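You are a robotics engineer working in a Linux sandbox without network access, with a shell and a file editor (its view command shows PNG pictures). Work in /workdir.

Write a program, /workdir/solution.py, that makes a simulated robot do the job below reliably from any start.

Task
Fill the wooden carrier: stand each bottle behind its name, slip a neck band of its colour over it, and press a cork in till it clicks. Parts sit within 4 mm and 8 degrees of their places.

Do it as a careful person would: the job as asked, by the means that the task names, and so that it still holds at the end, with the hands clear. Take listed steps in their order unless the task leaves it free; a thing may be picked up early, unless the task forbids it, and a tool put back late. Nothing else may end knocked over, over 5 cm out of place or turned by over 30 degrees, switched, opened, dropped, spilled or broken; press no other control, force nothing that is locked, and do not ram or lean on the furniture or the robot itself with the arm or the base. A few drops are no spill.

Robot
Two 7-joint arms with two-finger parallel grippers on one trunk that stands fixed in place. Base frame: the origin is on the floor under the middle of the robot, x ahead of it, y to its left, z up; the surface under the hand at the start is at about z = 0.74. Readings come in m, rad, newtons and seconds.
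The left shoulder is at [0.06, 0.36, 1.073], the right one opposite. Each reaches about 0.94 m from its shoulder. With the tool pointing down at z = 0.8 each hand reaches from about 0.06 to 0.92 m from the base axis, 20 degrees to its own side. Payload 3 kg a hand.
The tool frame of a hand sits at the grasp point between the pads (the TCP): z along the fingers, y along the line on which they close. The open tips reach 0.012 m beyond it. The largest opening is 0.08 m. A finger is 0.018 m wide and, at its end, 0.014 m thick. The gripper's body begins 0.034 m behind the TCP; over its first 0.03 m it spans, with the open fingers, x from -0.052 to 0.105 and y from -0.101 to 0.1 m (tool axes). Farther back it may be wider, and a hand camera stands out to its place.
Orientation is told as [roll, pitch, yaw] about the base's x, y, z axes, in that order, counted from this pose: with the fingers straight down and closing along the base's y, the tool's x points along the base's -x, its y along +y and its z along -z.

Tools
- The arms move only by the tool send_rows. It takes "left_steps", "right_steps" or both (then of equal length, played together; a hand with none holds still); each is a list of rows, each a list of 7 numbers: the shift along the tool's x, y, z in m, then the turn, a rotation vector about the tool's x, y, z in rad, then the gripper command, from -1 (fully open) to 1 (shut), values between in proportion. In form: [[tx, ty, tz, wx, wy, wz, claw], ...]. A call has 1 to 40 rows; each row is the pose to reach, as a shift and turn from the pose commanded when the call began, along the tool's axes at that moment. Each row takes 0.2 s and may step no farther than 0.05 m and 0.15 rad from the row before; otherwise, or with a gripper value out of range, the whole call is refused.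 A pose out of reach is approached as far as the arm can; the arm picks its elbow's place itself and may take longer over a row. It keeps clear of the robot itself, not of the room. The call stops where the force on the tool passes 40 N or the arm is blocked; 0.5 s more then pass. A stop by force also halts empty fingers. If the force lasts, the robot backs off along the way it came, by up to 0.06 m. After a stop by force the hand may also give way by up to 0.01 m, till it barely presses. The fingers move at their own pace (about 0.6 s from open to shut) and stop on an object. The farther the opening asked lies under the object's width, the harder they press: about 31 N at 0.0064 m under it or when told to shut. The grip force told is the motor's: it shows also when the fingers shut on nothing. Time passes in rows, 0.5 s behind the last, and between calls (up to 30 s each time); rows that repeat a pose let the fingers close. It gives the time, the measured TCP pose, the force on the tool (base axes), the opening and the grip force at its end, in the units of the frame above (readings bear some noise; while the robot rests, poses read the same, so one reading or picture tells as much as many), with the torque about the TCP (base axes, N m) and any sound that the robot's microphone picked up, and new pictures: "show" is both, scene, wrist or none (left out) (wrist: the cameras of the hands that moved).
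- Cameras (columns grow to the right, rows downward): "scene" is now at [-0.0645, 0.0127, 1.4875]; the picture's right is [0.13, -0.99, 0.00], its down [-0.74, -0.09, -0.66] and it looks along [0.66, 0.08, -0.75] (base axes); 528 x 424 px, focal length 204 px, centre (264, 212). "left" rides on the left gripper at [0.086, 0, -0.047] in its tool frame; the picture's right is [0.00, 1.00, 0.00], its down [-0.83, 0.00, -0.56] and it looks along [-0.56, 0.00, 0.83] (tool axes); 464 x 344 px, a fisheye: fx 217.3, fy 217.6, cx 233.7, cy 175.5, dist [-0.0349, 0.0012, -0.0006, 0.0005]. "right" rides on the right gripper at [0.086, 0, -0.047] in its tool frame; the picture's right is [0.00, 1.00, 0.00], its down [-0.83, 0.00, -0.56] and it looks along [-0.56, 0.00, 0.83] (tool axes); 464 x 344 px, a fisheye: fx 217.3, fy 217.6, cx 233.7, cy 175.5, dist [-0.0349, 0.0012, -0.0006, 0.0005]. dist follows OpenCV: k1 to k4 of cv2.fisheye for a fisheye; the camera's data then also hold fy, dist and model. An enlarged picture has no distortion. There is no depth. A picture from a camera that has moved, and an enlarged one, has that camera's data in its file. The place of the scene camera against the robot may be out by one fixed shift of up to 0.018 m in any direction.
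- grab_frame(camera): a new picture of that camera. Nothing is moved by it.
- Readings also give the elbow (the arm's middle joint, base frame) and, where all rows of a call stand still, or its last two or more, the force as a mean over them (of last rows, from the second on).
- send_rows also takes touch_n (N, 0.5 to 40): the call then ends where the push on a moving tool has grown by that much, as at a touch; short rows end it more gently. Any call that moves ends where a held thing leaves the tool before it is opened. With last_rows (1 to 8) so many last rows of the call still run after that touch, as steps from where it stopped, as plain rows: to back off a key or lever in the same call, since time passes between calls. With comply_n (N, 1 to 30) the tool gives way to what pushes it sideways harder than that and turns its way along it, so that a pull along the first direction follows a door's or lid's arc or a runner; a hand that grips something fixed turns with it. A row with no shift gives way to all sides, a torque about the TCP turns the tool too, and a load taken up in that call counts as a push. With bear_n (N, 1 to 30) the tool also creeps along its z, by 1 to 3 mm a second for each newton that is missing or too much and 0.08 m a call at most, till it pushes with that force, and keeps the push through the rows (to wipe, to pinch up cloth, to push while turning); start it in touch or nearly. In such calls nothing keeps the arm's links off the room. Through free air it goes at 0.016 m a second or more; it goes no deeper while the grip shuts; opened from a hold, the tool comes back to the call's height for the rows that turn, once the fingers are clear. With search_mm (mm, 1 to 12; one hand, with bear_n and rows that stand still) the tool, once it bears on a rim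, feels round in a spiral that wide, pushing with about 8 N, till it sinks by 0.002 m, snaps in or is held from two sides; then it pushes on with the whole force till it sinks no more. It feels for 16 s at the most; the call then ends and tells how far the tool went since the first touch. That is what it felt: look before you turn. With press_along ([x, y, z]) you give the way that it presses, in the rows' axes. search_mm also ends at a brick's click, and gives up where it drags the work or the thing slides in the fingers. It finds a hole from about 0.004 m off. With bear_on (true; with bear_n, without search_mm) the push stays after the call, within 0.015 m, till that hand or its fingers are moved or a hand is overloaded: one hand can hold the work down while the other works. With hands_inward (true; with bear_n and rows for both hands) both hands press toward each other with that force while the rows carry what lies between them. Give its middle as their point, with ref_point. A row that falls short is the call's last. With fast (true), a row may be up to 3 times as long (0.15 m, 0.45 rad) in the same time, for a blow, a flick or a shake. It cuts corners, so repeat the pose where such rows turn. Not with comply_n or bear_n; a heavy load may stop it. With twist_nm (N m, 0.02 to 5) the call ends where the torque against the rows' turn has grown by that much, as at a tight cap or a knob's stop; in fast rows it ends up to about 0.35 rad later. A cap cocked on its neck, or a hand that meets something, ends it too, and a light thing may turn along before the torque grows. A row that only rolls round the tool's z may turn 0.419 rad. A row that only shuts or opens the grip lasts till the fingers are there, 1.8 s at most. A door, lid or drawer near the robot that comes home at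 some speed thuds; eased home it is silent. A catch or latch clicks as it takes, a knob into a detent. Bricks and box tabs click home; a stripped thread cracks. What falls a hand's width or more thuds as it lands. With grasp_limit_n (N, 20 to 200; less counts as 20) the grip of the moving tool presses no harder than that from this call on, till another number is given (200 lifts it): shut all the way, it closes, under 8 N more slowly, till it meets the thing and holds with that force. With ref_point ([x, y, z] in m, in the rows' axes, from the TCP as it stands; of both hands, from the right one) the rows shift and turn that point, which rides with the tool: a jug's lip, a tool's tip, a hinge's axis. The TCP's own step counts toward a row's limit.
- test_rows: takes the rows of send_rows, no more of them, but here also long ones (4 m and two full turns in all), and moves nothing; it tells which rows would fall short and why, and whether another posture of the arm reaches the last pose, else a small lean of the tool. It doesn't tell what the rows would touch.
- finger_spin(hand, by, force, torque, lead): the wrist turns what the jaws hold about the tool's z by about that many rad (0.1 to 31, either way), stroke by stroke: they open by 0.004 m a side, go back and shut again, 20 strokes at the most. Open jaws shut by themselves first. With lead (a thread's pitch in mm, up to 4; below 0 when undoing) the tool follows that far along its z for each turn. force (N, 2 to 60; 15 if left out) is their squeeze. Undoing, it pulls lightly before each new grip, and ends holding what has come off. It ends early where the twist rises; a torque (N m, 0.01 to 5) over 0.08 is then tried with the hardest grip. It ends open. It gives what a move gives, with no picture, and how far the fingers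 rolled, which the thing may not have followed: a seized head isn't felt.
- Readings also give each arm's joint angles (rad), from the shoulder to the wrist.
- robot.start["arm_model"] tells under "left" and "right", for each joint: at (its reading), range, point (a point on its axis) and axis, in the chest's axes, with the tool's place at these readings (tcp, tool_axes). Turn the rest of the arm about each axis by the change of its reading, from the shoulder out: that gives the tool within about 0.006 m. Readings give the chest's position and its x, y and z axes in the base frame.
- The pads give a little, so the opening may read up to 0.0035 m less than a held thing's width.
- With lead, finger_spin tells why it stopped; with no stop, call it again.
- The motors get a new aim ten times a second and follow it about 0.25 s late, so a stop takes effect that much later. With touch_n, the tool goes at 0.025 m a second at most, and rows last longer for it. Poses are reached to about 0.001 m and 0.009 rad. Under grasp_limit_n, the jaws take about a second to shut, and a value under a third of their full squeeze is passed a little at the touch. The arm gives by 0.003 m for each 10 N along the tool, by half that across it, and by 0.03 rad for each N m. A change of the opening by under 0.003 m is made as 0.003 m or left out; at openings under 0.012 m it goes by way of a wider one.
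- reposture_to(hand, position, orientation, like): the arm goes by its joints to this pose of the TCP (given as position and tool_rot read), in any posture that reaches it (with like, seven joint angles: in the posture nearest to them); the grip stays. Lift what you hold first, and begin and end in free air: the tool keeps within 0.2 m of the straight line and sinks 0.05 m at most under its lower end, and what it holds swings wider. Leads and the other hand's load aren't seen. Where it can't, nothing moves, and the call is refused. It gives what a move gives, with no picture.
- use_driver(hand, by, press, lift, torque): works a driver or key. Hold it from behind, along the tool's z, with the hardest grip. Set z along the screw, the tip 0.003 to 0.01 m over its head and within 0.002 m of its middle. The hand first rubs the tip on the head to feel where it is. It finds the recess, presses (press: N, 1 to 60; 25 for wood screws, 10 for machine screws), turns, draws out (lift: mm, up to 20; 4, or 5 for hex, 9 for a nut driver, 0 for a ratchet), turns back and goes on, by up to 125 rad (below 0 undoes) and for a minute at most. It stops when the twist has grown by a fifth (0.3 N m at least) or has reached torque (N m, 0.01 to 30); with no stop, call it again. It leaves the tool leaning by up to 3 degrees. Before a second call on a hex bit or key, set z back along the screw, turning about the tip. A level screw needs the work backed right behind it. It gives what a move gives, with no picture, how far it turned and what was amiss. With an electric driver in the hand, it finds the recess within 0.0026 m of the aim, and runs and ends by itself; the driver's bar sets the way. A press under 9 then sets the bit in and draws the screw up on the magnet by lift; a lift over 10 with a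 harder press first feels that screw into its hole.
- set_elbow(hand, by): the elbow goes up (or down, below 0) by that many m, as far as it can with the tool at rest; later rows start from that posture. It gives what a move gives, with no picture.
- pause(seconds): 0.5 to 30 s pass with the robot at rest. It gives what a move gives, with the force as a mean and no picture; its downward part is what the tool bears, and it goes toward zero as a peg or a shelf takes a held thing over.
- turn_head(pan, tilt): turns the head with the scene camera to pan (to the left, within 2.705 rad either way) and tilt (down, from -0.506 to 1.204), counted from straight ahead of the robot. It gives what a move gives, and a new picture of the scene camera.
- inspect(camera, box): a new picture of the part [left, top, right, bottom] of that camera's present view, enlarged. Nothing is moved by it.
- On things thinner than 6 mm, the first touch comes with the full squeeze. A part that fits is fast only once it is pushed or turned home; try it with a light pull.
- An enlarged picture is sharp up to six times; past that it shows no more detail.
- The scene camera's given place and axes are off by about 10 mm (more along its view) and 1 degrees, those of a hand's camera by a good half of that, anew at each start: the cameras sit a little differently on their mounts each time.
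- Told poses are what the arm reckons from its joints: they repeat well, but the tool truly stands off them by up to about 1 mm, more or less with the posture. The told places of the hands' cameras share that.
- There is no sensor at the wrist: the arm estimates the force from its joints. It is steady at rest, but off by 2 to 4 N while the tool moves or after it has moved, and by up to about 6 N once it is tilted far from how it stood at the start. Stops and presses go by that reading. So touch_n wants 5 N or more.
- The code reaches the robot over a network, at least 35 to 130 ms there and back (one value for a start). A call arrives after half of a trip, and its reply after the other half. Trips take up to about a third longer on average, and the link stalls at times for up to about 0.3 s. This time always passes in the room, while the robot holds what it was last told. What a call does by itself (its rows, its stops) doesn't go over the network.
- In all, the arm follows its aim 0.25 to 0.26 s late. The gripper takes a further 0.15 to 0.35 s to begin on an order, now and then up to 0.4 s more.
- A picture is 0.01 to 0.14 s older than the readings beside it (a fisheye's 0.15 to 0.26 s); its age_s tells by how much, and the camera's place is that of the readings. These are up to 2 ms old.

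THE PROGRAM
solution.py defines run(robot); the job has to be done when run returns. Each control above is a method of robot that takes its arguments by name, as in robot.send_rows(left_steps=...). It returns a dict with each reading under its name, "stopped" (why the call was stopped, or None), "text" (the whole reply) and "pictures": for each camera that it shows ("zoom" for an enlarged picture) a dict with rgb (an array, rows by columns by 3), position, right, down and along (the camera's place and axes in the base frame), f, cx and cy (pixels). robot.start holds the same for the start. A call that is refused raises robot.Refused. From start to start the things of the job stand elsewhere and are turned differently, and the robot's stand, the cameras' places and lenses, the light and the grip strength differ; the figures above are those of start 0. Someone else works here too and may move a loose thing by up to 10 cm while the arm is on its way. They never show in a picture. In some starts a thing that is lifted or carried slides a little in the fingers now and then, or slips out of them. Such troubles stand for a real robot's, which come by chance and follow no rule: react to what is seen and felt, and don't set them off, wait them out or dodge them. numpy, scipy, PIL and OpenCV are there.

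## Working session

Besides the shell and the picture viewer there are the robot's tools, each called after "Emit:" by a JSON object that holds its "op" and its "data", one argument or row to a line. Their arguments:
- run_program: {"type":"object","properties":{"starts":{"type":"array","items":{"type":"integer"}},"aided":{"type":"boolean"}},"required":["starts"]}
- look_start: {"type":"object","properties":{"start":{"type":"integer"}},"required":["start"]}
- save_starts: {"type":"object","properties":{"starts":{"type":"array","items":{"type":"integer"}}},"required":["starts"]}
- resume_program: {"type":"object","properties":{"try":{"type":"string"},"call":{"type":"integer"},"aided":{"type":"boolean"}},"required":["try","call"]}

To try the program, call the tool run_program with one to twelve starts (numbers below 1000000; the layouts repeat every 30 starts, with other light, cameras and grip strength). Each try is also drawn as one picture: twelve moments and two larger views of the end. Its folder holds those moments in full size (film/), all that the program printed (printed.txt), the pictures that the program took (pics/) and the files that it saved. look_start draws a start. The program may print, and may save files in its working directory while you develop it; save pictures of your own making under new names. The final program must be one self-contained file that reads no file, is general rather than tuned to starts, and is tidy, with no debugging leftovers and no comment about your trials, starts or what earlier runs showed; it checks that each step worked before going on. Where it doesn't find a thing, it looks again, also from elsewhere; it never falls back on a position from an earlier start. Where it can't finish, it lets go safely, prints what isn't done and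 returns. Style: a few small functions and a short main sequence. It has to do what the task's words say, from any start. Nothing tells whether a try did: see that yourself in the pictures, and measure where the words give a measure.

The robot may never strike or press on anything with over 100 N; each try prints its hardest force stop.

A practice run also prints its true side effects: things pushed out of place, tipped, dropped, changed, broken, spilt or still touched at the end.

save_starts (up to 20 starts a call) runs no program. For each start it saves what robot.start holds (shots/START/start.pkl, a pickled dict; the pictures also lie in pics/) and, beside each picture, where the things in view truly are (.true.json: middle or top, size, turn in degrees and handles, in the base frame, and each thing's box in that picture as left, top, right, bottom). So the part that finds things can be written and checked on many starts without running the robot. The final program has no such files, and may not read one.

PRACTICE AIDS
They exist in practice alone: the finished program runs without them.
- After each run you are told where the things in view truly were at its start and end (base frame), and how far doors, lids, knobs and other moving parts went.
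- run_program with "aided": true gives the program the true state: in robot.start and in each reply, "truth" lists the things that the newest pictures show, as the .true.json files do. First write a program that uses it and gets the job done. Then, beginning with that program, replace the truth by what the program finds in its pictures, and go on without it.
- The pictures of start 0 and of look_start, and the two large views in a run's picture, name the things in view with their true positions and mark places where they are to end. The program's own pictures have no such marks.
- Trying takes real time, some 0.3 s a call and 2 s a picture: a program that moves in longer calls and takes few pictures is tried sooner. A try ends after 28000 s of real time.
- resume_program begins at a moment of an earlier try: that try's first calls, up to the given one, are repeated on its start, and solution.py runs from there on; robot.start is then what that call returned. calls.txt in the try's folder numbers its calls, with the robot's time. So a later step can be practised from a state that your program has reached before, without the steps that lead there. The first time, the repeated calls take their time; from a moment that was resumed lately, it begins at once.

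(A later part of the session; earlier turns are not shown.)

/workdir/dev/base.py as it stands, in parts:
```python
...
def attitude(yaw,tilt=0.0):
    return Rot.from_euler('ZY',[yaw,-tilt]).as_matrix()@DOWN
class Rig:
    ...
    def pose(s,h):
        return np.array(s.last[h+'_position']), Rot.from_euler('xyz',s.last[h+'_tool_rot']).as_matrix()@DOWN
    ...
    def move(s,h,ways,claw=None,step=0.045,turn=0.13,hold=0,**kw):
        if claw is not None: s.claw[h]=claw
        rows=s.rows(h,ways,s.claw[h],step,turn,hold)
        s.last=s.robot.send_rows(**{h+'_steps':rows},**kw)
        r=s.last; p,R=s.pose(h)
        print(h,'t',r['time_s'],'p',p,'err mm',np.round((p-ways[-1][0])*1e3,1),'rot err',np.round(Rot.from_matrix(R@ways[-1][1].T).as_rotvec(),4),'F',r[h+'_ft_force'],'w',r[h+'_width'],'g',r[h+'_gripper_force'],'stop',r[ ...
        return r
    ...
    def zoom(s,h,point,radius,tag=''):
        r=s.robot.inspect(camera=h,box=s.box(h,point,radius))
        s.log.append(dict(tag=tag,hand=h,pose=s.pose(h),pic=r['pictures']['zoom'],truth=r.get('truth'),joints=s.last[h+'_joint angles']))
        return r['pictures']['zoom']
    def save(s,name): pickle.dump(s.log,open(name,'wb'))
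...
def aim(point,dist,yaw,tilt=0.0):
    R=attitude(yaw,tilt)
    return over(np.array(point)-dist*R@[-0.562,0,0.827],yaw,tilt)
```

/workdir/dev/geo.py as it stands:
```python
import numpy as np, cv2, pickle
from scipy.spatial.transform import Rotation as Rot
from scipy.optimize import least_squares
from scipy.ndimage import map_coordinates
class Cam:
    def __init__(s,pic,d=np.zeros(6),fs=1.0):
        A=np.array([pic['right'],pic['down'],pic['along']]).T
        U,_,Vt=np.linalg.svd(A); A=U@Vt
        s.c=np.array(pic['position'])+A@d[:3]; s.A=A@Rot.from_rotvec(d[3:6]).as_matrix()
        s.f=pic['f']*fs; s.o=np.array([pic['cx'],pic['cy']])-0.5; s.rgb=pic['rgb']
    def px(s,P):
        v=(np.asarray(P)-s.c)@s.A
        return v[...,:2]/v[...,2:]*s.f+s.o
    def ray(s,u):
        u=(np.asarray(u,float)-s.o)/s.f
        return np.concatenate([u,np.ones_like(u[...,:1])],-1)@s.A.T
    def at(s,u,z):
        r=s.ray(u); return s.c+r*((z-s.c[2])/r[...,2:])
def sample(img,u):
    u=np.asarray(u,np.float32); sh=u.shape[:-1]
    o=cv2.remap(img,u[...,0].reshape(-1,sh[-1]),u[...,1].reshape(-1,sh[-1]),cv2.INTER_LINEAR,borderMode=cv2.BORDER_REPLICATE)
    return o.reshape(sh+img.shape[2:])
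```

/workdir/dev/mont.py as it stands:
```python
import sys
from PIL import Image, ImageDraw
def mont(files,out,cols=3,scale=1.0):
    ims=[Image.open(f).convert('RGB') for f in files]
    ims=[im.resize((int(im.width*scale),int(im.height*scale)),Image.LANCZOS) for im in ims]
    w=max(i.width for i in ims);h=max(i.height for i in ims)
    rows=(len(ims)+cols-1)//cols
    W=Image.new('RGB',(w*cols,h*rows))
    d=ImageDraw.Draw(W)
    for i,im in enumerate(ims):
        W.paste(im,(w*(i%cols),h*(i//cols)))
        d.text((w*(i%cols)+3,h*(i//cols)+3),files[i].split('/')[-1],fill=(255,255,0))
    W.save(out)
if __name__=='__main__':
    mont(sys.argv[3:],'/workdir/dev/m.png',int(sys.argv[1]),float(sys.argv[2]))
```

```bash
cd /workdir; cut -c1-330 runs/007_start0/printed.txt | grep -v '^right_\|^chest\|^head\|^left_'; python3 dev/mont.py 4 1.0 $(ls runs/007_start0/pics/*.png | tail -n +4)
```

```text
right t 2.3 p [ 0.4507 -0.3995  1.0999] err mm [ 0.7  0.5 -0.1] rot err [0. 0. 0.] F [1.1, 1.2, 0.4] w 0.08 g 0.1 stop None
left t 4.9 p [0.5678 0.2742 0.8899] err mm [-0.2  0.2 -0.1] rot err [0. 0. 0.] F [-1.4, -1.0, 2.6] w 0.0499 g 0.1 stop None
left t 6.4 p [0.5679 0.2737 0.8473] err mm [-0.1 -0.3  0.3] rot err [0. 0. 0.] F [-1.8, 0.5, 1.6] w 0.0499 g 0.0 stop None
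left t 8.0 p [0.5678 0.2737 0.8472] err mm [-0.1  0.  -0.1] rot err [-0.002  0.002  0.   ] F [-1.9, -0.4, 1.8] w 0.0216 g 30.4 stop None
time_s: 8.0
left joints allow a turn about the tool's z of: [4.538, -2.618]
left t 9.9 p [0.5681 0.2738 0.9898] err mm [ 0.1 -0.2 -0.2] rot err [0. 0. 0.] F [-0.4, 0.6, -2.0] w 0.0218 g 31.3 stop None
left t 12.6 p [0.6922 0.1593 0.9079] err mm [ 0.4  0.3 -0.1] rot err [0. 0. 0.] F [-0.8, 0.6, -0.5] w 0.0218 g 30.9 stop None
left t 13.7 p [0.6946 0.1582 0.8983] err mm [-0.2 -0.8  0.3] rot err [0. 0. 0.] F [-0.7, -0.5, -0.6] w 0.0218 g 31.1 stop None
left t 15.0 p [0.6944 0.1592 0.8934] err mm [-0.4  0.2 10.4] rot err [0.002 0.    0.   ] F [-0.6, -0.3, 1.8] w 0.0218 g 30.9 stop stopped in row 4 (left hand): the force on the tool changed by as much as was asked; the commanded pose now lies on the row's line, as far along as the tool got
   off [0.003, 0, 0] [-0.04, -0.01, -0.07] None
left t 16.0 p [0.6921 0.161  0.8977] err mm [ 0.3  0.  -0.3] rot err [0. 0. 0.] F [-0.8, 0.2, -0.6] w 0.0218 g 31.1 stop None
left t 17.3 p [0.6919 0.1608 0.8932] err mm [ 0.1 -0.2 10.2] rot err [ 0.002  0.002 -0.   ] F [-2.0, 0.7, 1.2] w 0.0218 g 31.3 stop stopped in row 3 (left hand): the force on the tool changed by as much as was asked; the commanded pose now lies on the row's line, as far along as the tool got
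   off [0, 0.002, 0] [-0.18, -0.12, -0.03] None
left t 18.3 p [0.6894 0.159  0.8973] err mm [-0.4  0.  -0.7] rot err [0. 0. 0.] F [-0.9, 0.9, -0.6] w 0.0218 g 30.9 stop None
left t 19.5 p [0.6896 0.1591 0.8931] err mm [-0.2  0.1 10.1] rot err [0. 0. 0.] F [-1.1, 1.5, 0.1] w 0.0218 g 30.7 stop stopped in row 3 (left hand): the force on the tool changed by as much as was asked; the commanded pose now lies on the row's line, as far along as the tool got
   off [-0.002, 0, 0] [-0.17, -0.11, -0.02] None
left t 20.5 p [0.692  0.1558 0.8977] err mm [ 0.2 -0.2 -0.3] rot err [0. 0. 0.] F [-1.2, 0.5, 0.4] w 0.0218 g 30.5 stop None
left t 21.7 p [0.692  0.156  0.8832] err mm [0.2 0.  0.2] rot err [0. 0. 0.] F [-1.3, -0.2, 0.6] w 0.0218 g 31.2 stop None
   off [0, -0.003, 0] [-0.18, -0.11, 0.16] None
left t 22.6 p [0.6917 0.159  0.8979] err mm [-0.1  0.  -0.1] rot err [0. 0. 0.] F [-1.0, 0.3, -1.0] w 0.0218 g 31.1 stop None
left t 23.8 p [0.6914 0.1589 0.8931] err mm [-0.4 -0.1 10.1] rot err [0.002 0.    0.   ] F [-1.7, -1.2, -0.3] w 0.0218 g 31.1 stop stopped in row 3 (left hand): the force on the tool changed by as much as was asked; the commanded pose now lies on the row's line, as far along as the tool got
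   off [0, 0, 0] [-0.01, -0.04, -0.02] None
left t 24.9 p [0.6919 0.1586 0.8929] err mm [ 0.1 -0.4 48.9] rot err [0.002 0.    0.   ] F [-1.4, -0.3, 1.1] w 0.0218 g 30.8 stop stopped in row 2 (left hand): the force on the tool changed by as much as was asked; the commanded pose now lies on the row's line, as far along as the tool got
time_s: 24.9
left joints allow a turn about the tool's z of: [4.363, -2.269]
stopped in row 2 (left hand): the force on the tool changed by as much as was asked; the commanded pose now lies on the row's line, as far along as the tool got
dict_keys(['stopped', 'text', 'time_s', 'left_position', 'left_tool_rot', 'left_ft_force', 'left_wrist_torque', 'left_width', 'left_gripper_force', 'left_joint angles', 'left_elbow', 'right_position', 'right_tool_rot', 'right_ft_force', 'right_wrist_torque', 'right_width', 'right_gripper_force', 'right_joint angles', 'right_elbo
left t 26.7 p [0.6921 0.1589 0.8919] err mm [ 0.2  0.3 -1. ] rot err [0.003 0.    0.   ] F [-0.9, 1.1, -1.7] w 0.0446 g 0.0 stop None
left t 28.1 p [0.6918 0.1593 0.9   ] err mm [0.  0.3 0. ] rot err [-0.007 -0.002 -0.   ] F [-2.4, 1.5, -1.5] w 0.0448 g 0.1 stop None
left t 30.8 p [0.556  0.1168 0.8617] err mm [ 5.5 -9.5 71.7] rot err [-0.031  -0.0139 -0.0052] F [-1.3, -1.1, 5.4] w 0.0499 g 0.9 stop stopped in row 9 (left hand): the force on the tool passed its limit at 57 N (the readings are from after the stop); the commanded pose is now the measured one
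left t 31.9 p [0.5582 0.1102 0.8583] err mm [  7.7 -16.1 102.3] rot err [-0.0471 -0.0278 -0.0107] F [-1.4, -0.3, 1.6] w 0.0498 g 0.0 stop stopped in row 3 (left hand): the force on the tool passed its limit at 59 N (the readings are from after the stop); the commanded pose is now the measured one
left t 33.7 p [0.5595 0.1121 0.8597] err mm [1.3 1.9 1.4] rot err [ 0.011  -0.0021  0.0013] F [-1.2, 1.7, 3.5] w 0.0272 g 31.5 stop None
left t 35.3 p [0.5503 0.1272 0.9288] err mm [-0.2  0.9 -1.2] rot err [-0.01   0.003 -0.004] F [-1.2, -0.5, -2.1] w 0.0245 g 31.1 stop None
left t 37.8 p [0.6948 0.1593 0.9054] err mm [3.  0.3 8.4] rot err [-0.005 -0.009  0.004] F [1.0, 0.9, 12.6] w 0.0246 g 30.9 stop None
left t 38.9 p [0.6989 0.1561 0.9038] err mm [ 4.1 -2.9 16.8] rot err [ 0.    -0.016  0.004] F [2.2, -2.0, 38.0] w 0.025 g 31.2 stop None
left t 39.8 p [0.701  0.1562 0.9039] err mm [ 6.2 -2.8 31.9] rot err [ 0.001 -0.017  0.004] F [-0.9, 0.8, 3.1] w 0.0248 g 30.3 stop stopped in row 2 (left hand): the force on the tool passed its limit at 45 N (the readings are from after the stop); the commanded pose is now the measured one
   off [0.003, 0, 0] [0.03, -0.09, 0.02]
left t 40.8 p [0.6942 0.1565 0.9033] err mm [ 2.4 -4.5 16.3] rot err [-0.005 -0.012 -0.   ] F [-0.3, -3.3, 29.1] w 0.0246 g 30.5 stop None
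left t 41.9 p [0.695  0.1561 0.9029] err mm [ 3.2 -4.9 30.9] rot err [-0.002 -0.012  0.002] F [-0.1, 0.2, 4.1] w 0.0246 g 30.9 stop stopped in row 3 (left hand): the force on the tool changed by as much as was asked; the commanded pose now lies on the row's line, as far along as the tool got
   off [0, 0.002, 0] [0.0, 0.21, -0.1]
left t 42.9 p [0.6923 0.1557 0.9035] err mm [ 4.5 -3.3 16.5] rot err [-0.003 -0.025 -0.002] F [4.3, -3.1, 27.7] w 0.0246 g 30.4 stop None
left t 44.0 p [0.6932 0.1548 0.9033] err mm [ 5.4 -4.2 31.3] rot err [ 0.002 -0.017 -0.003] F [-0.7, 1.0, 4.6] w 0.0246 g 30.8 stop stopped in row 3 (left hand): the force on the tool changed by as much as was asked; the commanded pose now lies on the row's line, as far along as the tool got
   off [-0.004, 0, 0] [-0.23, 0.09, -0.01]
left t 45.0 p [0.6956 0.1553 0.9028] err mm [ 3.8 -3.7 15.8] rot err [-0.007  -0.015  -0.0051] F [3.4, -4.0, 28.8] w 0.0246 g 31.1 stop None
left t 46.1 p [0.6964 0.1549 0.9029] err mm [ 4.6 -4.1 30.9] rot err [-0.002 -0.019 -0.003] F [-1.9, 0.1, 5.8] w 0.0246 g 30.4 stop stopped in row 3 (left hand): the force on the tool changed by as much as was asked; the commanded pose now lies on the row's line, as far along as the tool got
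   off [0, 0, 0] [-0.18, 0.12, 0.08]
left t 47.1 p [0.6966 0.1546 0.9029] err mm [ 4.8 -4.4 62.9] rot err [-0.002 -0.021 -0.003] F [-1.4, -0.2, 4.5] w 0.0246 g 31.3 stop stopped in row 2 (left hand): the force on the tool changed by as much as was asked; the commanded pose now lies on the row's line, as far along as the tool got
axes: [[1.0, 0.0, 0.0001], [0.0, 1.0, 0.0001], [-0.0001, -0.0001, 1.0]]
stops so far: 3, the hardest at 59 N
stopped in row 2 (left hand): the force on the tool changed by as much as was asked; the commanded pose now lies on the row's line, as far along as the tool got
left t 49.5 p [0.6964 0.1549 0.903 ] err mm [-0.2  0.3  0.1] rot err [-0.002  0.002 -0.   ] F [-0.9, 0.1, 0.7] w 0.0498 g 0.3 stop None
left t 50.9 p [0.6922 0.1585 0.8993] err mm [ 0.4 -0.5 -0.7] rot err [ 0.002 -0.002 -0.003] F [-1.0, -0.3, 1.2] w 0.0498 g 0.4 stop None
left t 54.4 p [0.4625 0.142  0.8007] err mm [-0.5 -1.   0.7] rot err [-0.007  0.004  0.004] F [-0.9, 0.1, 0.8] w 0.0498 g 0.0 stop None
left t 55.7 p [0.4633 0.1439 0.7646] err mm [0.3 0.9 0.6] rot err [ 0.002 -0.002 -0.005] F [-0.2, 0.6, 1.3] w 0.0498 g 0.0 stop None
left t 57.3 p [0.4633 0.1438 0.7646] err mm [ 0.  -0.1  0. ] rot err [0. 0. 0.] F [-0.2, 0.3, 1.4] w 0.028 g 30.0 stop None
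left t 59.3 p [0.4623 0.1421 0.9298] err mm [-0.7 -0.9 -0.2] rot err [0.005 0.002 0.003] F [-0.2, 0.4, -1.0] w 0.028 g 30.5 stop None
left t 62.1 p [0.6923 0.1594 0.9047] err mm [ 0.5  0.4 -0.3] rot err [-0.002 -0.002  0.003] F [-3.5, 1.0, 1.8] w 0.028 g 30.8 stop None
left t 65.4 p [0.6922 0.1592 0.8662] err mm [0.4 0.2 0.2] rot err [-0.    -0.001 -0.005] F [-1.8, -1.0, 2.3] w 0.028 g 31.1 stop None
['time_s: 65.4', 'stops so far: 3, the hardest at 59 N'] 
left t 66.2 p [0.6912 0.1593 0.8666] err mm [-0.6  0.3  0.6] rot err [-0.002 -0.002  0.004] F [-0.6, -0.2, 1.4] w 0.028 g 30.5 stop None
['time_s: 66.2', 'stops so far: 3, the hardest at 59 N'] 
left t 67.0 p [0.6923 0.1582 0.8651] err mm [ 0.5 -0.8 -0.9] rot err [0.    0.    0.004] F [-0.3, 0.1, 1.0] w 0.028 g 30.7 stop None
['time_s: 67.0', 'stops so far: 3, the hardest at 59 N'] 
left t 67.8 p [0.6912 0.1591 0.8664] err mm [-0.6  0.1  0.4] rot err [-0.002  0.007 -0.005] F [0.2, 0.3, 0.1] w 0.028 g 30.6 stop None
['time_s: 67.8', 'stops so far: 3, the hardest at 59 N'] 
left t 68.6 p [0.6922 0.1592 0.8664] err mm [0.4 0.2 0.4] rot err [-0.    -0.002 -0.005] F [0.3, 0.0, 0.4] w 0.028 g 30.9 stop None
['time_s: 68.6', 'stops so far: 3, the hardest at 59 N'] 
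left t 69.4 p [0.6922 0.1591 0.8664] err mm [0.4 0.1 0.4] rot err [ 0.    -0.002  0.003] F [0.4, 0.0, 0.7] w 0.028 g 30.9 stop None
['time_s: 69.4', 'stops so far: 3, the hardest at 59 N'] dict_keys(['stopped', 'text', 'time_s', 'left_position', 'left_tool_rot', 'left_ft_force', 'left_wrist_torque', 'left_width', 'left_gripper_force', 'left_joint angles', 'left_elbow', 'right_position', 'right_tool_rot', 'right_ft_force', 'right_wrist_torque', 'right_width',
left t 70.8 p [0.6922 0.1593 0.8654] err mm [ 0.   0.2 -1. ] rot err [0. 0. 0.] F [0.2, 0.2, 0.7] w 0.0499 g 0.2 stop None
left t 72.4 p [0.6911 0.1582 0.9204] err mm [-0.7 -0.8  0.4] rot err [ 0.    -0.002  0.003] F [-1.7, 1.4, 2.2] w 0.0499 g 0.1 stop None
left t 75.0 p [0.6386 0.1589 0.9382] err mm [ 0.4 -0.1  0.3] rot err [0.0018 0.003  0.0008] F [-0.8, -0.1, 1.8] w 0.0499 g 0.1 stop None
```

View /workdir/dev/m.png

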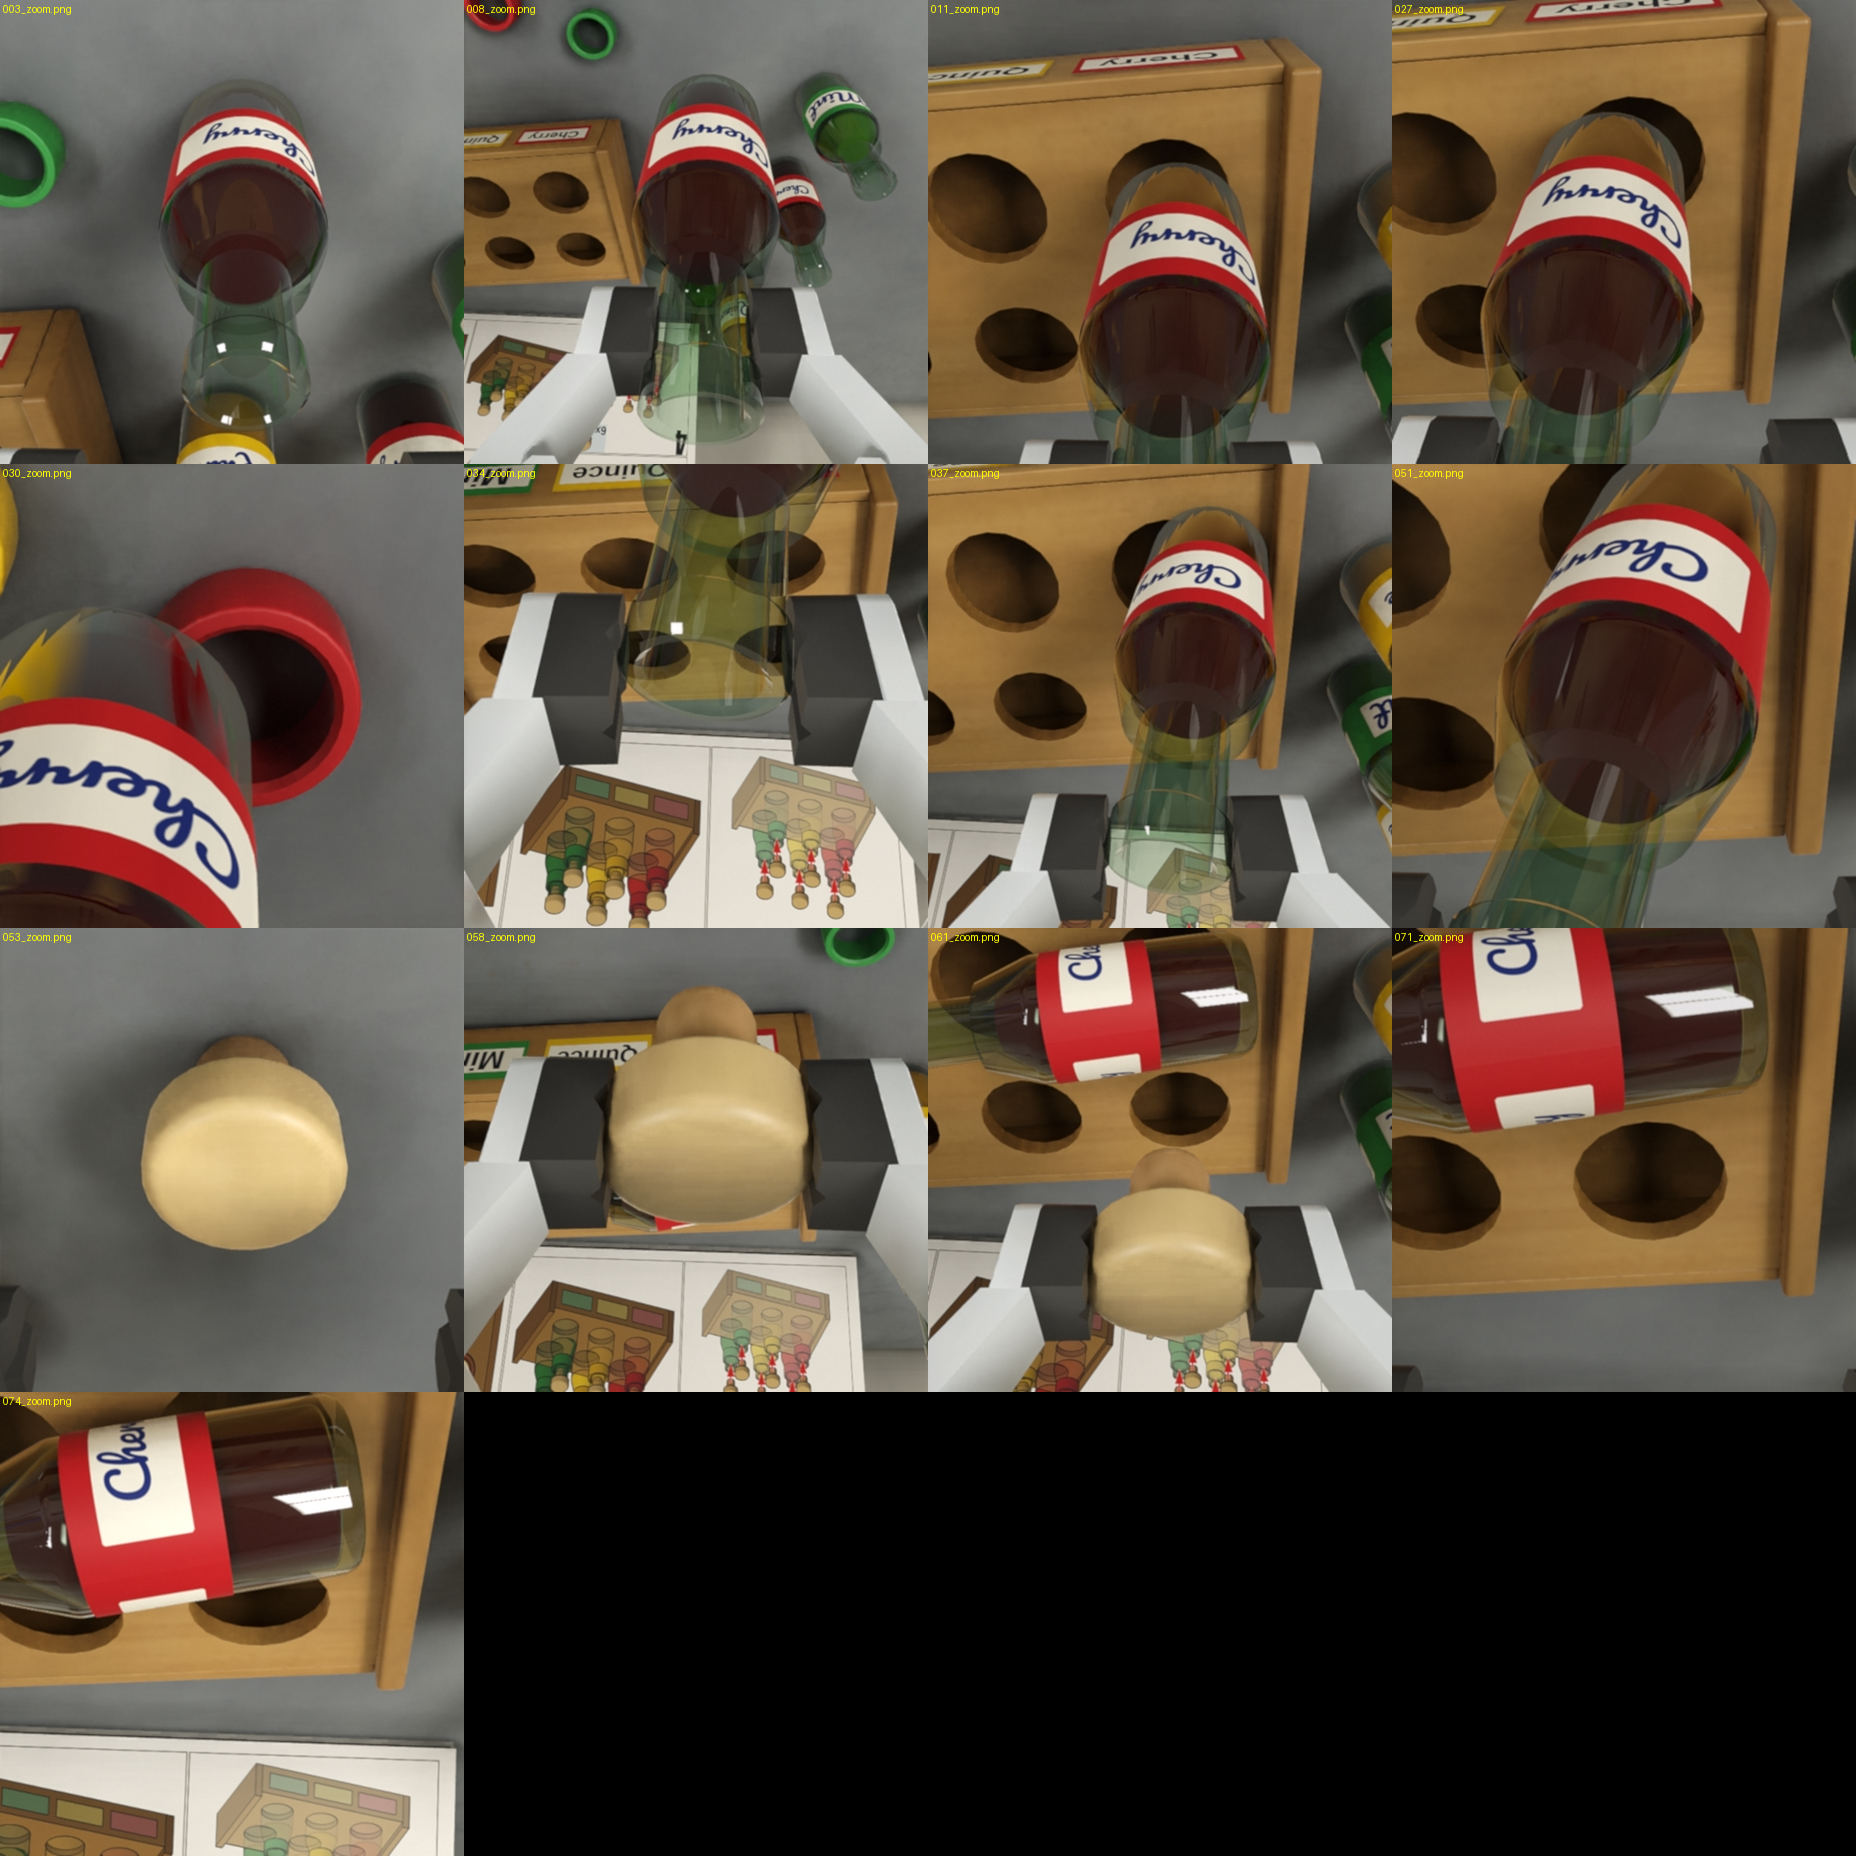

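```bash
cd /workdir/dev && cat > fit1.py <<'E'
from geo import *
L=pickle.load(open('../runs/007_start0/e4.pkl','rb'))
d=np.r_[-1.48e-3,2.33e-3,3.92e-3,np.radians([-0.04,-0.14,-0.29])]
C={l['tag']:(Cam(l['pic'],d),l['pose']) for l in L}
def arcs(base,axis,eye,rims,frac=0.95):
    e=eye-base; u=e-axis*(e@axis); dd=np.linalg.norm(u); u/=dd; v=np.cross(axis,u)
    P=[];N=[]
    for r,z,s in rims:
        a=np.linspace(-1,1,41)*np.arccos(r/dd)*frac
        rad=np.cos(a)[:,None]*u+np.sin(a)[:,None]*v
        p=base+r*rad+z*axis; t=np.cross(axis,rad); n=np.cross(t,eye-p); n/=np.linalg.norm(n,axis=1)[:,None]
        n*=np.sign(n@axis)[:,None]*s
        P.append(p);N.append(n)
    return np.vstack(P),np.vstack(N)
def edges(cam,F,P,N,reach):
    t=np.linspace(-reach,reach,41)
    U=cam.px(P[:,None]+t[:,None]*N[:,None]); v=sample(F,U)
    g=v[:,:-2]-v[:,2:]; k=np.clip(g.argmax(1),1,g.shape[1]-2); i=np.arange(len(k))
    a,b,c=g[i,k-1],g[i,k],g[i,k+1]
    off=t[k+1]+(t[1]-t[0])*np.clip(0.5*(a-c)/np.minimum(a-2*b+c,-1e-6),-1,1)
    return off,b
def fitb(cam,base,free,rims):
    rgb=cv2.GaussianBlur(cam.rgb.astype(np.float32),(0,0),1.0); F=rgb[...,0]-1.0*rgb[...,1]
    axis=np.array([0,0,1.]); base=np.array(base,float)
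    for reach in (.005,.003,.002,.001,.001):
        P,N=arcs(base,axis,cam.c,rims); off,w=edges(cam,F,P,N,reach)
        J=np.c_[N,np.cross(P-base,N)[:,:2]*10][:,free]
        x=np.zeros(5); x[free]=least_squares(lambda x:(J@x-off*1e3),np.zeros(len(free)),loss='cauchy',f_scale=reach*200).x*1e-3
        base+=x[:3]; axis=Rot.from_rotvec([x[3]*10,x[4]*10,0]).apply(axis)
    return base,axis,np.median(np.abs(off))*1e3
for tag,g in (('bhover',[.568,.274,.74]),('bheld',None),('bover',None)):
    cam,(p,R)=C[tag]
    for free in ([0,1],[0,1,2],[0,1,2,3],[0,1,2,3,4]):
        b,a,e=fitb(cam,g or p-[0,0,.107],free,[(.0223,.031,-1),(.0223,.065,1)])
        print(tag,free,((b-(g or p))*1e3).round(2),np.degrees(a[:2]).round(2),round(e,3),'neck',((b+.107*a-p)*1e3).round(2),'abs',(b*1e3).round(1))
cam,_=C['bover']; F=cv2.GaussianBlur(cam.rgb[...,0].astype(np.float32),(0,0),1.0)
for h,rng in (([0.6918,0.159,0.786],(2.1,4.2)),([0.6972,0.0912,0.786],(0,6.28)),([0.765,0.0967,0.786],(0,6.28))):
  h=np.array(h); h0=h.copy()
  for reach in (.004,.002,.001):
    a=np.linspace(*rng,40); rad=np.c_[np.cos(a),np.sin(a),0*a]
    off,w=edges(cam,F,h+.0225*rad,-rad,reach)
    h[:2]+=least_squares(lambda x:-rad[:,:2]@x-off*1e3,np.zeros(2),loss='cauchy',f_scale=.2).x*1e-3
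  print((h*1e3).round(1),((h-h0)*1e3).round(2),np.median(np.abs(off))*1e3)
E
python3 fit1.py
```

```text
bhover [0, 1] [0.16 0.11 0.  ] [0. 0.] 0.113 neck [  0.36  -0.09 -42.9 ] abs [568.2 274.1 740. ]
bhover [0, 1, 2] [-0.15  0.12  0.76] [0. 0.] 0.078 neck [  0.05  -0.08 -42.14] abs [567.9 274.1 740.8]
bhover [0, 1, 2, 3] [-0.07  0.27  0.56] [ 0.   -0.15] 0.07 neck [  0.13  -0.22 -42.34] abs [567.9 274.3 740.6]
bhover [0, 1, 2, 3, 4] [ 1.01  0.2  -4.61] [0.97 0.  ] 0.093 neck [ 3.030e+00  1.000e-02 -4.753e+01] abs [569.  274.2 735.4]
bheld [0, 1] [   0.31    1.24 -107.  ] [0. 0.] 0.172 neck [0.31 1.24 0.  ] abs [568.4 275.  882.8]
bheld [0, 1, 2] [   0.53    1.24 -107.5 ] [0. 0.] 0.192 neck [ 0.53  1.24 -0.5 ] abs [568.6 275.  882.3]
bheld [0, 1, 2, 3] [   0.24    2.47 -106.92] [ 0.   -1.86] 0.074 neck [ 0.24 -1.01  0.03] abs [568.3 276.3 882.9]
bheld [0, 1, 2, 3, 4] [   0.53    2.55 -108.56] [ 0.61 -1.91] 0.09 neck [ 1.67 -1.01 -1.63] abs [568.6 276.4 881.2]
bover [0, 1] [   0.41    1.48 -107.  ] [0. 0.] 0.161 neck [0.41 1.48 0.  ] abs [692.6 160.8 800.9]
bover [0, 1, 2] [   0.55    1.45 -107.41] [0. 0.] 0.15 neck [ 0.55  1.45 -0.41] abs [692.8 160.7 800.5]
bover [0, 1, 2, 3] [   0.53    2.91 -107.29] [ 0.   -2.12] 0.044 neck [ 0.53 -1.05 -0.36] abs [692.7 162.2 800.6]
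bover [0, 1, 2, 3, 4] [   0.66    2.87 -108.02] [ 0.26 -2.08] 0.043 neck [ 1.15 -1.01 -1.1 ] abs [692.9 162.2 799.9]
[691.8 159.  786. ] [ 0.03 -0.04  0.  ] 0.0987657933263108
[697.4  91.7 786. ] [0.16 0.49 0.  ] 0.16046054698526857
[764.8  97.  786. ] [-0.2   0.28  0.  ] 0.12378874495625497
```

```bash
cd /workdir && python3 - <<'E'
src=open('dev/geo.py').read()
f=open('dev/fit1.py').read()
f=f[f.index('def arcs'):f.index("for tag,g in")]
open('dev/geo2.py','w').write(src+f)
E
sed -i "s/'rot err',np.round(Rot.from_matrix(R@ways\[-1\]\[1\].T).as_rotvec(),4)/'rot',np.round(Rot.from_matrix(R@ways[-1][1].T).as_rotvec(),3)/; s/'stop',r\['stopped'\])/'stop',(r['stopped'] or '')[:70])/" dev/base.py
cat > dev/e5.py <<'E'
def run(robot):
    g=Rig(robot); R=attitude(0); h='left'
    d=np.r_[-1.48e-3,2.33e-3,3.92e-3,np.radians([-0.04,-0.14,-0.29])]
    rims=[(.0223,.031,-1),(.0223,.065,1)]
    def claw(w): return 1-2*w/0.08
    def here(c,**k): return g.move(h,[g.pose(h)],claw=c,hold=2,**k)
    def extra(r): print('    >>',[l for l in r['text'].split('\n') if not l.startswith(('left','right','chest','head','time'))],[k for k in r if not k.startswith(('left','right','chest','head','time','text','pict','stopped'))])
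    def held(zg):
        p,Q=g.pose(h)
        cam=Cam(g.zoom(h,p+[0,0,-0.05],0.05,'bheld'),d)
        b,a,e=fitb(cam,p-[0,0,zg],[0,1,2,3,4],rims)
        print('HELD',zg,((b-p)*1e3).round(2),np.degrees(a[:2]).round(2),round(e,3))
        return Q.T@(b-p),Q.T@a
    g.move('right',[([0.45,-0.4,1.1],attitude(0))])
    B=np.array([0.568,0.274,0.74]); H=np.array([0.6918,0.159,0.74])
    g.move(h,[(B+[0,0,0.2],R),(B+[0,0,0.15],R)],claw=claw(0.045))
    for zg,dx in ((0.103,0),(0.110,0),(0.1155,0),(0.120,0),(0.107,0.003),(0.113,0)):
        g.move(h,[(B+[dx,0,zg],R)],step=0.02,hold=1)
        here(1)
        g.move(h,[(B+[dx,0,zg+0.03],R)],hold=3)
        b,a=held(zg)
        if zg==0.113: break
        g.move(h,[(B+[dx,0,zg],R)],step=0.01)
        here(claw(0.045))
    g.move(h,[(B+[0,0,0.25],R),(H+[0,0,0.25],R),(H+[0,0,zg+0.06],R)],hold=4)
    b,a=held(zg)
    ax=R@a; Q=Rot.from_rotvec(np.cross(ax,[0,0,1])).as_matrix()@R
    def at(off,z): return (H+off+[0,0,z]-Q@b,Q)
    for off in ([0,0,0],[0.001,0,0],[0.002,0,0],[-0.001,0,0],[-0.002,0,0],[0,0.001,0],[0,0.002,0],[0,-0.001,0],[0,-0.002,0]):
        g.move(h,[at(off,0.05)],hold=1)
        r=g.move(h,[at(off,0.038)],step=0.005,touch_n=6)
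        p,Q2=g.pose(h); print('   OFF',off,'foot',((p+Q2@b-H)*1e3).round(1))
    off=[0.003,0.001,0]
    g.move(h,[at(off,0.05)],hold=1); g.move(h,[at(off,0.038)],step=0.005,touch_n=6)
    r=g.move(h,[g.pose(h)],hold=4,bear_n=8,search_mm=5); extra(r)
    p,Q2=g.pose(h); print('   foot',((p+Q2@b-H)*1e3).round(1))
    if (p+Q2@b-H)[2]>0.04:
        g.move(h,[at([0,0,0],0.05)],hold=3); b,a=held(zg)
        r=g.move(h,[at([0,0,0],0.0)],step=0.005,touch_n=8)
        p,Q2=g.pose(h); print('   foot',((p+Q2@b-H)*1e3).round(1))
        if (p+Q2@b-H)[2]>0.02: return
    here(claw(0.045))
    g.move(h,[(H+[0,0,0.16],R)],hold=3)
    g.zoom(h,H+[0,0,0.08],0.06,'bdone')
    N=np.array([0.5505,0.1263,0.74])
    g.move(h,[(H+[0,0,0.19],R),(N+[0,0,0.19],R),(N+[0,0,0.05],R)],claw=claw(0.05),hold=4)
    g.zoom(h,N+[0,0,0.008],0.035,'nhover')
    g.move(h,[(N+[0,0,0.016],R)],step=0.02,hold=1)
    here(1)
    g.move(h,[(N+[0,0,0.19],R)],hold=3)
    g.zoom(h,g.pose(h)[0]+[0,0,-0.008],0.03,'nheld')
    g.move(h,[(H+[0,0,0.19],R),(H+[0,0,0.126+0.016+0.015],R)],hold=4)
    g.zoom(h,H+[0,0,0.11],0.06,'nover')
    for off in ([0.002,0,0],[0,0.002,0],[-0.002,0,0],[0,-0.003,0],[0,0,0]):
        g.move(h,[(H+off+[0,0,0.126+0.016+0.005],R)],hold=1)
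        r=g.move(h,[(H+off+[0,0,0.126+0.016-0.01],R)],step=0.005,touch_n=6)
    r=g.move(h,[(H+[0,0,0.10],R)],step=0.01,touch_n=6); extra(r)
    if r['left_position'][2]>0.86: return
    here(claw(0.05))
    g.move(h,[(H+[0,0,0.16],R)],hold=3)
    g.zoom(h,H+[0,0,0.10],0.04,'ndone')
    K=np.array([0.463,0.143,0.74])
    g.move(h,[(H+[0,0,0.19],R),(K+[0,0,0.19],R),(K+[0,0,0.06],R)],claw=claw(0.05),hold=4)
    g.zoom(h,K+[0,0,0.014],0.035,'khover')
    g.move(h,[(K+[0,0,0.024],R)],step=0.02,hold=1)
    here(1)
    g.move(h,[(K+[0,0,0.19],R)],hold=3)
    g.zoom(h,g.pose(h)[0]+[0,0,-0.008],0.03,'kheld')
    g.move(h,[(H+[0,0,0.19],R),(H+[0,0,0.126+0.024+0.015],R)],hold=4)
    g.zoom(h,H+[0,0,0.125],0.05,'kover')
    for n in (6,10,15,20,25,30):
        r=g.move(h,[(H+[0,0,0.126+0.008-0.012],R)],step=0.002,touch_n=n); extra(r)
        if 'click' in r['text']: break
    here(claw(0.05))
    g.move(h,[(H+[0,0,0.18],R)],hold=3)
    g.zoom(h,H+[0,0,0.115],0.04,'kdone')
    g.move(h,[(H+[-0.1,0,0.2],R),aim(H+[0,0,0.11],0.18,0,0.4)],hold=3)
    g.zoom(h,H+[0,0,0.10],0.05,'kdone2')
    g.save('e5.pkl')
E
cat dev/base.py dev/geo2.py dev/e5.py > solution.py
```

```text
(no output)
```

Emit:
{"op": "run_program", "data": {
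  "starts": [0],
  "aided": true
}}

```text
start 0: the program ran to its end; ended at 89 s after 62 calls; force stops 0; side effects: cb bottle cherry is still touched; picture: runs/008_start0/film.png
truly, at the start (base frame, m): wooden carrier middle [0.732, 0.094, 0.767], turned -85.0 degrees; cherry cordial bottle middle [0.705, 0.353, 0.8], turned -68.0 degrees; neck band middle [0.601, -0.054, 0.748], turned -67.0 degrees; cherry cordial bottle middle [0.568, 0.274, 0.8], turned -106.0 degrees; neck band middle [0.551, 0.127, 0.748], turned -6.0 degrees; quince cordial bottle middle [0.866, 0.32, 0.8], turned -58.0 degrees; neck band middle [0.528, 0.075, 0.748], turned -86.0 degrees; quince cordial bottle middle [0.713, 0.269, 0.8], turned -79.0 degrees; neck band middle [0.49, -0.105, 0.748], turned -79.0 degrees; mint cordial bottle middle [0.625, 0.374, 0.8], turned -74.0 degrees; neck band middle [0.572, 0.194, 0.748], turned -71.0 degrees; mint cordial bottle middle [0.783, 0.277, 0.8], turned -103.0 degrees; neck band middle [0.559, 0.015, 0.748], turned -101.0 degrees; cork stopper middle [0.477, 0.07, 0.754], turned -6.0 degrees; cork stopper middle [0.463, 0.143, 0.754], turned 45.0 degrees; cork stopper middle [0.876, -0.067, 0.754], turned 113.0 degrees
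truly, at the end (base frame, m): wooden carrier middle [0.731, 0.094, 0.767], turned -85.0 degrees; cherry cordial bottle middle [0.705, 0.353, 0.8], turned -68.0 degrees; neck band middle [0.601, -0.054, 0.748], turned -67.0 degrees; cherry cordial bottle middle [0.692, 0.159, 0.847], turned -104.0 degrees; neck band middle [0.551, 0.127, 0.748], turned -6.0 degrees; quince cordial bottle middle [0.866, 0.32, 0.8], turned -58.0 degrees; neck band middle [0.528, 0.075, 0.748], turned -86.0 degrees; quince cordial bottle middle [0.713, 0.269, 0.8], turned -79.0 degrees; neck band middle [0.49, -0.105, 0.748], turned -79.0 degrees; mint cordial bottle middle [0.625, 0.374, 0.8], turned -74.0 degrees; neck band middle [0.572, 0.194, 0.748], turned -71.0 degrees; mint cordial bottle middle [0.783, 0.277, 0.8], turned -103.0 degrees; neck band middle [0.559, 0.015, 0.748], turned -101.0 degrees; cork stopper middle [0.477, 0.07, 0.754], turned -6.0 degrees; cork stopper middle [0.463, 0.143, 0.754], turned 45.0 degrees; cork stopper middle [0.876, -0.067, 0.754], turned 113.0 degrees
0.     0.002 -0.   ] F [-0.7, -1.0, -1.0] w 0.0242 g 30.9 stop 
   OFF [-0.002, 0, 0] foot [-2.3  0.2 38.1]
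left t 59.1 p [0.6909 0.1606 0.9032] err mm [-0.1 -0.1  0.3] rot [-0.     0.002 -0.   ] F [-0.4, 0.6, -2.2] w 0.0242 g 30.8 stop 
left t 60.3 p [0.6906 0.1611 0.8974] err mm [-0.4  0.4  6.5] rot [-0.    -0.007 -0.   ] F [-2.2, -1.0, -2.2] w 0.0242 g 31.0 stop stopped in row 3 (left hand): the force on the tool changed by as much
   OFF [0, 0.001, 0] foot [ 0.3  1.3 44.5]
left t 61.3 p [0.6911 0.1621 0.9032] err mm [0.1 0.4 0.3] rot [-0.     0.001 -0.   ] F [-2.1, -1.6, -1.8] w 0.0242 g 30.8 stop 
left t 62.5 p [0.6915 0.1613 0.8912] err mm [ 0.5 -0.4  0.3] rot [-0.003  0.002 -0.   ] F [-1.5, 0.1, 0.8] w 0.0242 g 30.8 stop 
   OFF [0, 0.002, 0] foot [ 0.2  1.2 38.3]
left t 63.7 p [0.6908 0.1586 0.9024] err mm [-0.2 -0.1 -0.5] rot [ 0.007  0.003 -0.   ] F [-1.0, 0.1, -1.2] w 0.0242 g 30.9 stop 
left t 64.9 p [0.6912 0.159  0.8912] err mm [0.2 0.3 0.3] rot [ 0.002 -0.006 -0.   ] F [-0.9, 0.3, 0.1] w 0.0242 g 30.8 stop 
   OFF [0, -0.001, 0] foot [ 0.8 -0.6 38.3]
left t 65.9 p [0.6917 0.1576 0.9032] err mm [ 0.7 -0.1  0.3] rot [-0.006  0.001  0.002] F [-1.0, -1.0, -1.3] w 0.0242 g 30.8 stop 
left t 67.1 p [0.6911 0.1571 0.8988] err mm [ 0.1 -0.6  7.9] rot [ 0.002  0.003 -0.   ] F [-0.6, 0.2, 0.0] w 0.0242 g 31.1 stop stopped in row 3 (left hand): the force on the tool changed by as much
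   OFF [0, -0.002, 0] foot [-0.3 -2.5 45.9]
left t 68.1 p [0.6941 0.1609 0.9024] err mm [ 0.1  0.2 -0.5] rot [ 0.002 -0.005  0.002] F [-0.9, -0.1, -0.7] w 0.0242 g 30.9 stop 
left t 69.4 p [0.6942 0.1606 0.899 ] err mm [ 0.2 -0.1  8.1] rot [ 0.005 -0.007  0.002] F [-0.5, 0.6, 0.6] w 0.0242 g 31.3 stop stopped in row 3 (left hand): the force on the tool changed by as much
left t 86.6 p [0.6935 0.1571 0.8967] err mm [-0.7 -3.5 -2.3] rot [-0.003 -0.002  0.024] F [-1.0, 2.4, 6.9] w 0.0242 g 31.1 stop 
    >> ['the left tool went since the first touch: [-0.0007, -0.0036, -0.0022]'] ['the left tool went since the first touch', 'truth']
   foot [ 3.4 -2.4 43.8]
left t 88.0 p [0.6903 0.1591 0.8982] err mm [-0.7 -0.6 -4.7] rot [-0.     0.01   0.009] F [-1.2, 0.2, -1.7] w 0.0242 g 31.5 stop 
HELD 0.113 [ 4.3600e+00  8.0000e-02 -1.1189e+02] [-1.8  -0.36] 0.059
left t 89.2 p [0.6901 0.1589 0.897 ] err mm [ 3.8 -0.  45.2] rot [-0.     0.008  0.009] F [-2.0, -0.3, -0.2] w 0.0242 g 31.1 stop stopped in row 2 (left hand): the force on the tool changed by as much
   foot [ 2.9 -0.  45.1]
```

```bash
cd /workdir; cut -c1-400 runs/008_start0/printed.txt | grep -B1 -A0 'HELD\|OFF\|foot' | grep -v '^--' | cut -c1-150 | head -60;  python3 dev/mont.py 4 1.0 $(ls runs/008_start0/pics/*.png | tail -n 12)
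```

```text
left t 8.5 p [0.5678 0.274  0.8728] err mm [-0.2  0.  -0.2] rot [0. 0. 0.] F [-3.1, 0.2, -1.6] w 0.0219 g 31.2 stop 
HELD 0.103 [  -0.2    -0.12 -106.41] [ 0.88 -0.53] 0.049
left t 15.7 p [0.5681 0.2738 0.8803] err mm [ 0.1 -0.2  0.3] rot [0. 0. 0.] F [-0.5, 0.3, -1.1] w 0.0242 g 31.0 stop 
HELD 0.11 [   0.95    0.17 -111.28] [ 0.77 -0.32] 0.058
left t 22.7 p [0.5679 0.2747 0.8854] err mm [-0.1  0.7 -0.1] rot [0. 0. 0.] F [-1.1, 0.1, -0.9] w 0.0242 g 30.7 stop 
HELD 0.1155 [   0.42    1.11 -117.44] [ 0.64 -0.93] 0.059
left t 29.6 p [0.5672 0.2737 0.89  ] err mm [-0.8 -0.3  0. ] rot [0.007 0.    0.   ] F [-1.6, 0.8, -0.9] w 0.0242 g 30.7 stop 
HELD 0.12 [   0.58    1.99 -121.97] [ 0.7  -1.25] 0.06
left t 36.7 p [0.5706 0.2742 0.8771] err mm [-0.4  0.2  0.1] rot [-0.002  0.     0.   ] F [-1.6, 0.2, -1.0] w 0.0219 g 30.8 stop 
HELD 0.107 [  -3.3     1.83 -108.26] [ 0.7  -1.27] 0.05
left t 43.9 p [0.568  0.274  0.8834] err mm [0.  0.  0.4] rot [-0.005 -0.002 -0.   ] F [-1.1, 1.2, -1.7] w 0.0242 g 31.4 stop 
HELD 0.113 [   1.02    1.83 -114.26] [ 0.54 -1.3 ] 0.053
left t 47.1 p [0.6924 0.1588 0.9125] err mm [ 0.6 -0.2 -0.5] rot [ 0.002  0.003 -0.   ] F [-1.6, 0.1, -1.1] w 0.0242 g 30.7 stop 
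HELD 0.113 [  -0.19    2.82 -112.84] [ 0.48 -1.81] 0.05
left t 49.4 p [0.6913 0.1597 0.8901] err mm [ 0.3 -0.  -0.8] rot [-0.001  0.005 -0.   ] F [-1.3, 0.4, 1.1] w 0.0242 g 30.8 stop 
   OFF [0, 0, 0] foot [-0.4 -0.2 37.2]
left t 51.6 p [0.6926 0.1594 0.8906] err mm [ 0.6 -0.3 -0.3] rot [ 0.001 -0.002 -0.   ] F [-1.2, 0.8, -0.4] w 0.0242 g 31.2 stop 
   OFF [0.001, 0, 0] foot [ 1.7 -0.3 37.7]
left t 53.8 p [0.6928 0.1593 0.8904] err mm [-0.2 -0.4 -0.5] rot [-0.  0. -0.] F [-0.5, 0.3, -0.8] w 0.0242 g 30.7 stop 
   OFF [0.002, 0, 0] foot [ 1.7 -0.5 37.5]
left t 55.9 p [0.6903 0.1596 0.8912] err mm [ 0.3 -0.1  0.3] rot [-0.    -0.003 -0.   ] F [1.0, -0.7, 0.3] w 0.0242 g 30.8 stop 
   OFF [-0.001, 0, 0] foot [-0.5 -0.2 38.3]
left t 58.1 p [0.689 0.16  0.891] err mm [-0.   0.3  0.1] rot [-0.     0.002 -0.   ] F [-0.7, -1.0, -1.0] w 0.0242 g 30.9 stop 
   OFF [-0.002, 0, 0] foot [-2.3  0.2 38.1]
left t 60.3 p [0.6906 0.1611 0.8974] err mm [-0.4  0.4  6.5] rot [-0.    -0.007 -0.   ] F [-2.2, -1.0, -2.2] w 0.0242 g 31.0 stop stopped in row 3 (le
   OFF [0, 0.001, 0] foot [ 0.3  1.3 44.5]
left t 62.5 p [0.6915 0.1613 0.8912] err mm [ 0.5 -0.4  0.3] rot [-0.003  0.002 -0.   ] F [-1.5, 0.1, 0.8] w 0.0242 g 30.8 stop 
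   OFF [0, 0.002, 0] foot [ 0.2  1.2 38.3]
left t 64.9 p [0.6912 0.159  0.8912] err mm [0.2 0.3 0.3] rot [ 0.002 -0.006 -0.   ] F [-0.9, 0.3, 0.1] w 0.0242 g 30.8 stop 
   OFF [0, -0.001, 0] foot [ 0.8 -0.6 38.3]
left t 67.1 p [0.6911 0.1571 0.8988] err mm [ 0.1 -0.6  7.9] rot [ 0.002  0.003 -0.   ] F [-0.6, 0.2, 0.0] w 0.0242 g 31.1 stop stopped in row 3 (left
   OFF [0, -0.002, 0] foot [-0.3 -2.5 45.9]
    >> ['the left tool went since the first touch: [-0.0007, -0.0036, -0.0022]'] ['the left tool went since the first touch', 'truth']
   foot [ 3.4 -2.4 43.8]
left t 88.0 p [0.6903 0.1591 0.8982] err mm [-0.7 -0.6 -4.7] rot [-0.     0.01   0.009] F [-1.2, 0.2, -1.7] w 0.0242 g 31.5 stop 
HELD 0.113 [ 4.3600e+00  8.0000e-02 -1.1189e+02] [-1.8  -0.36] 0.059
left t 89.2 p [0.6901 0.1589 0.897 ] err mm [ 3.8 -0.  45.2] rot [-0.     0.008  0.009] F [-2.0, -0.3, -0.2] w 0.0242 g 31.1 stop stopped in row 2 (le
   foot [ 2.9 -0.  45.1]
```

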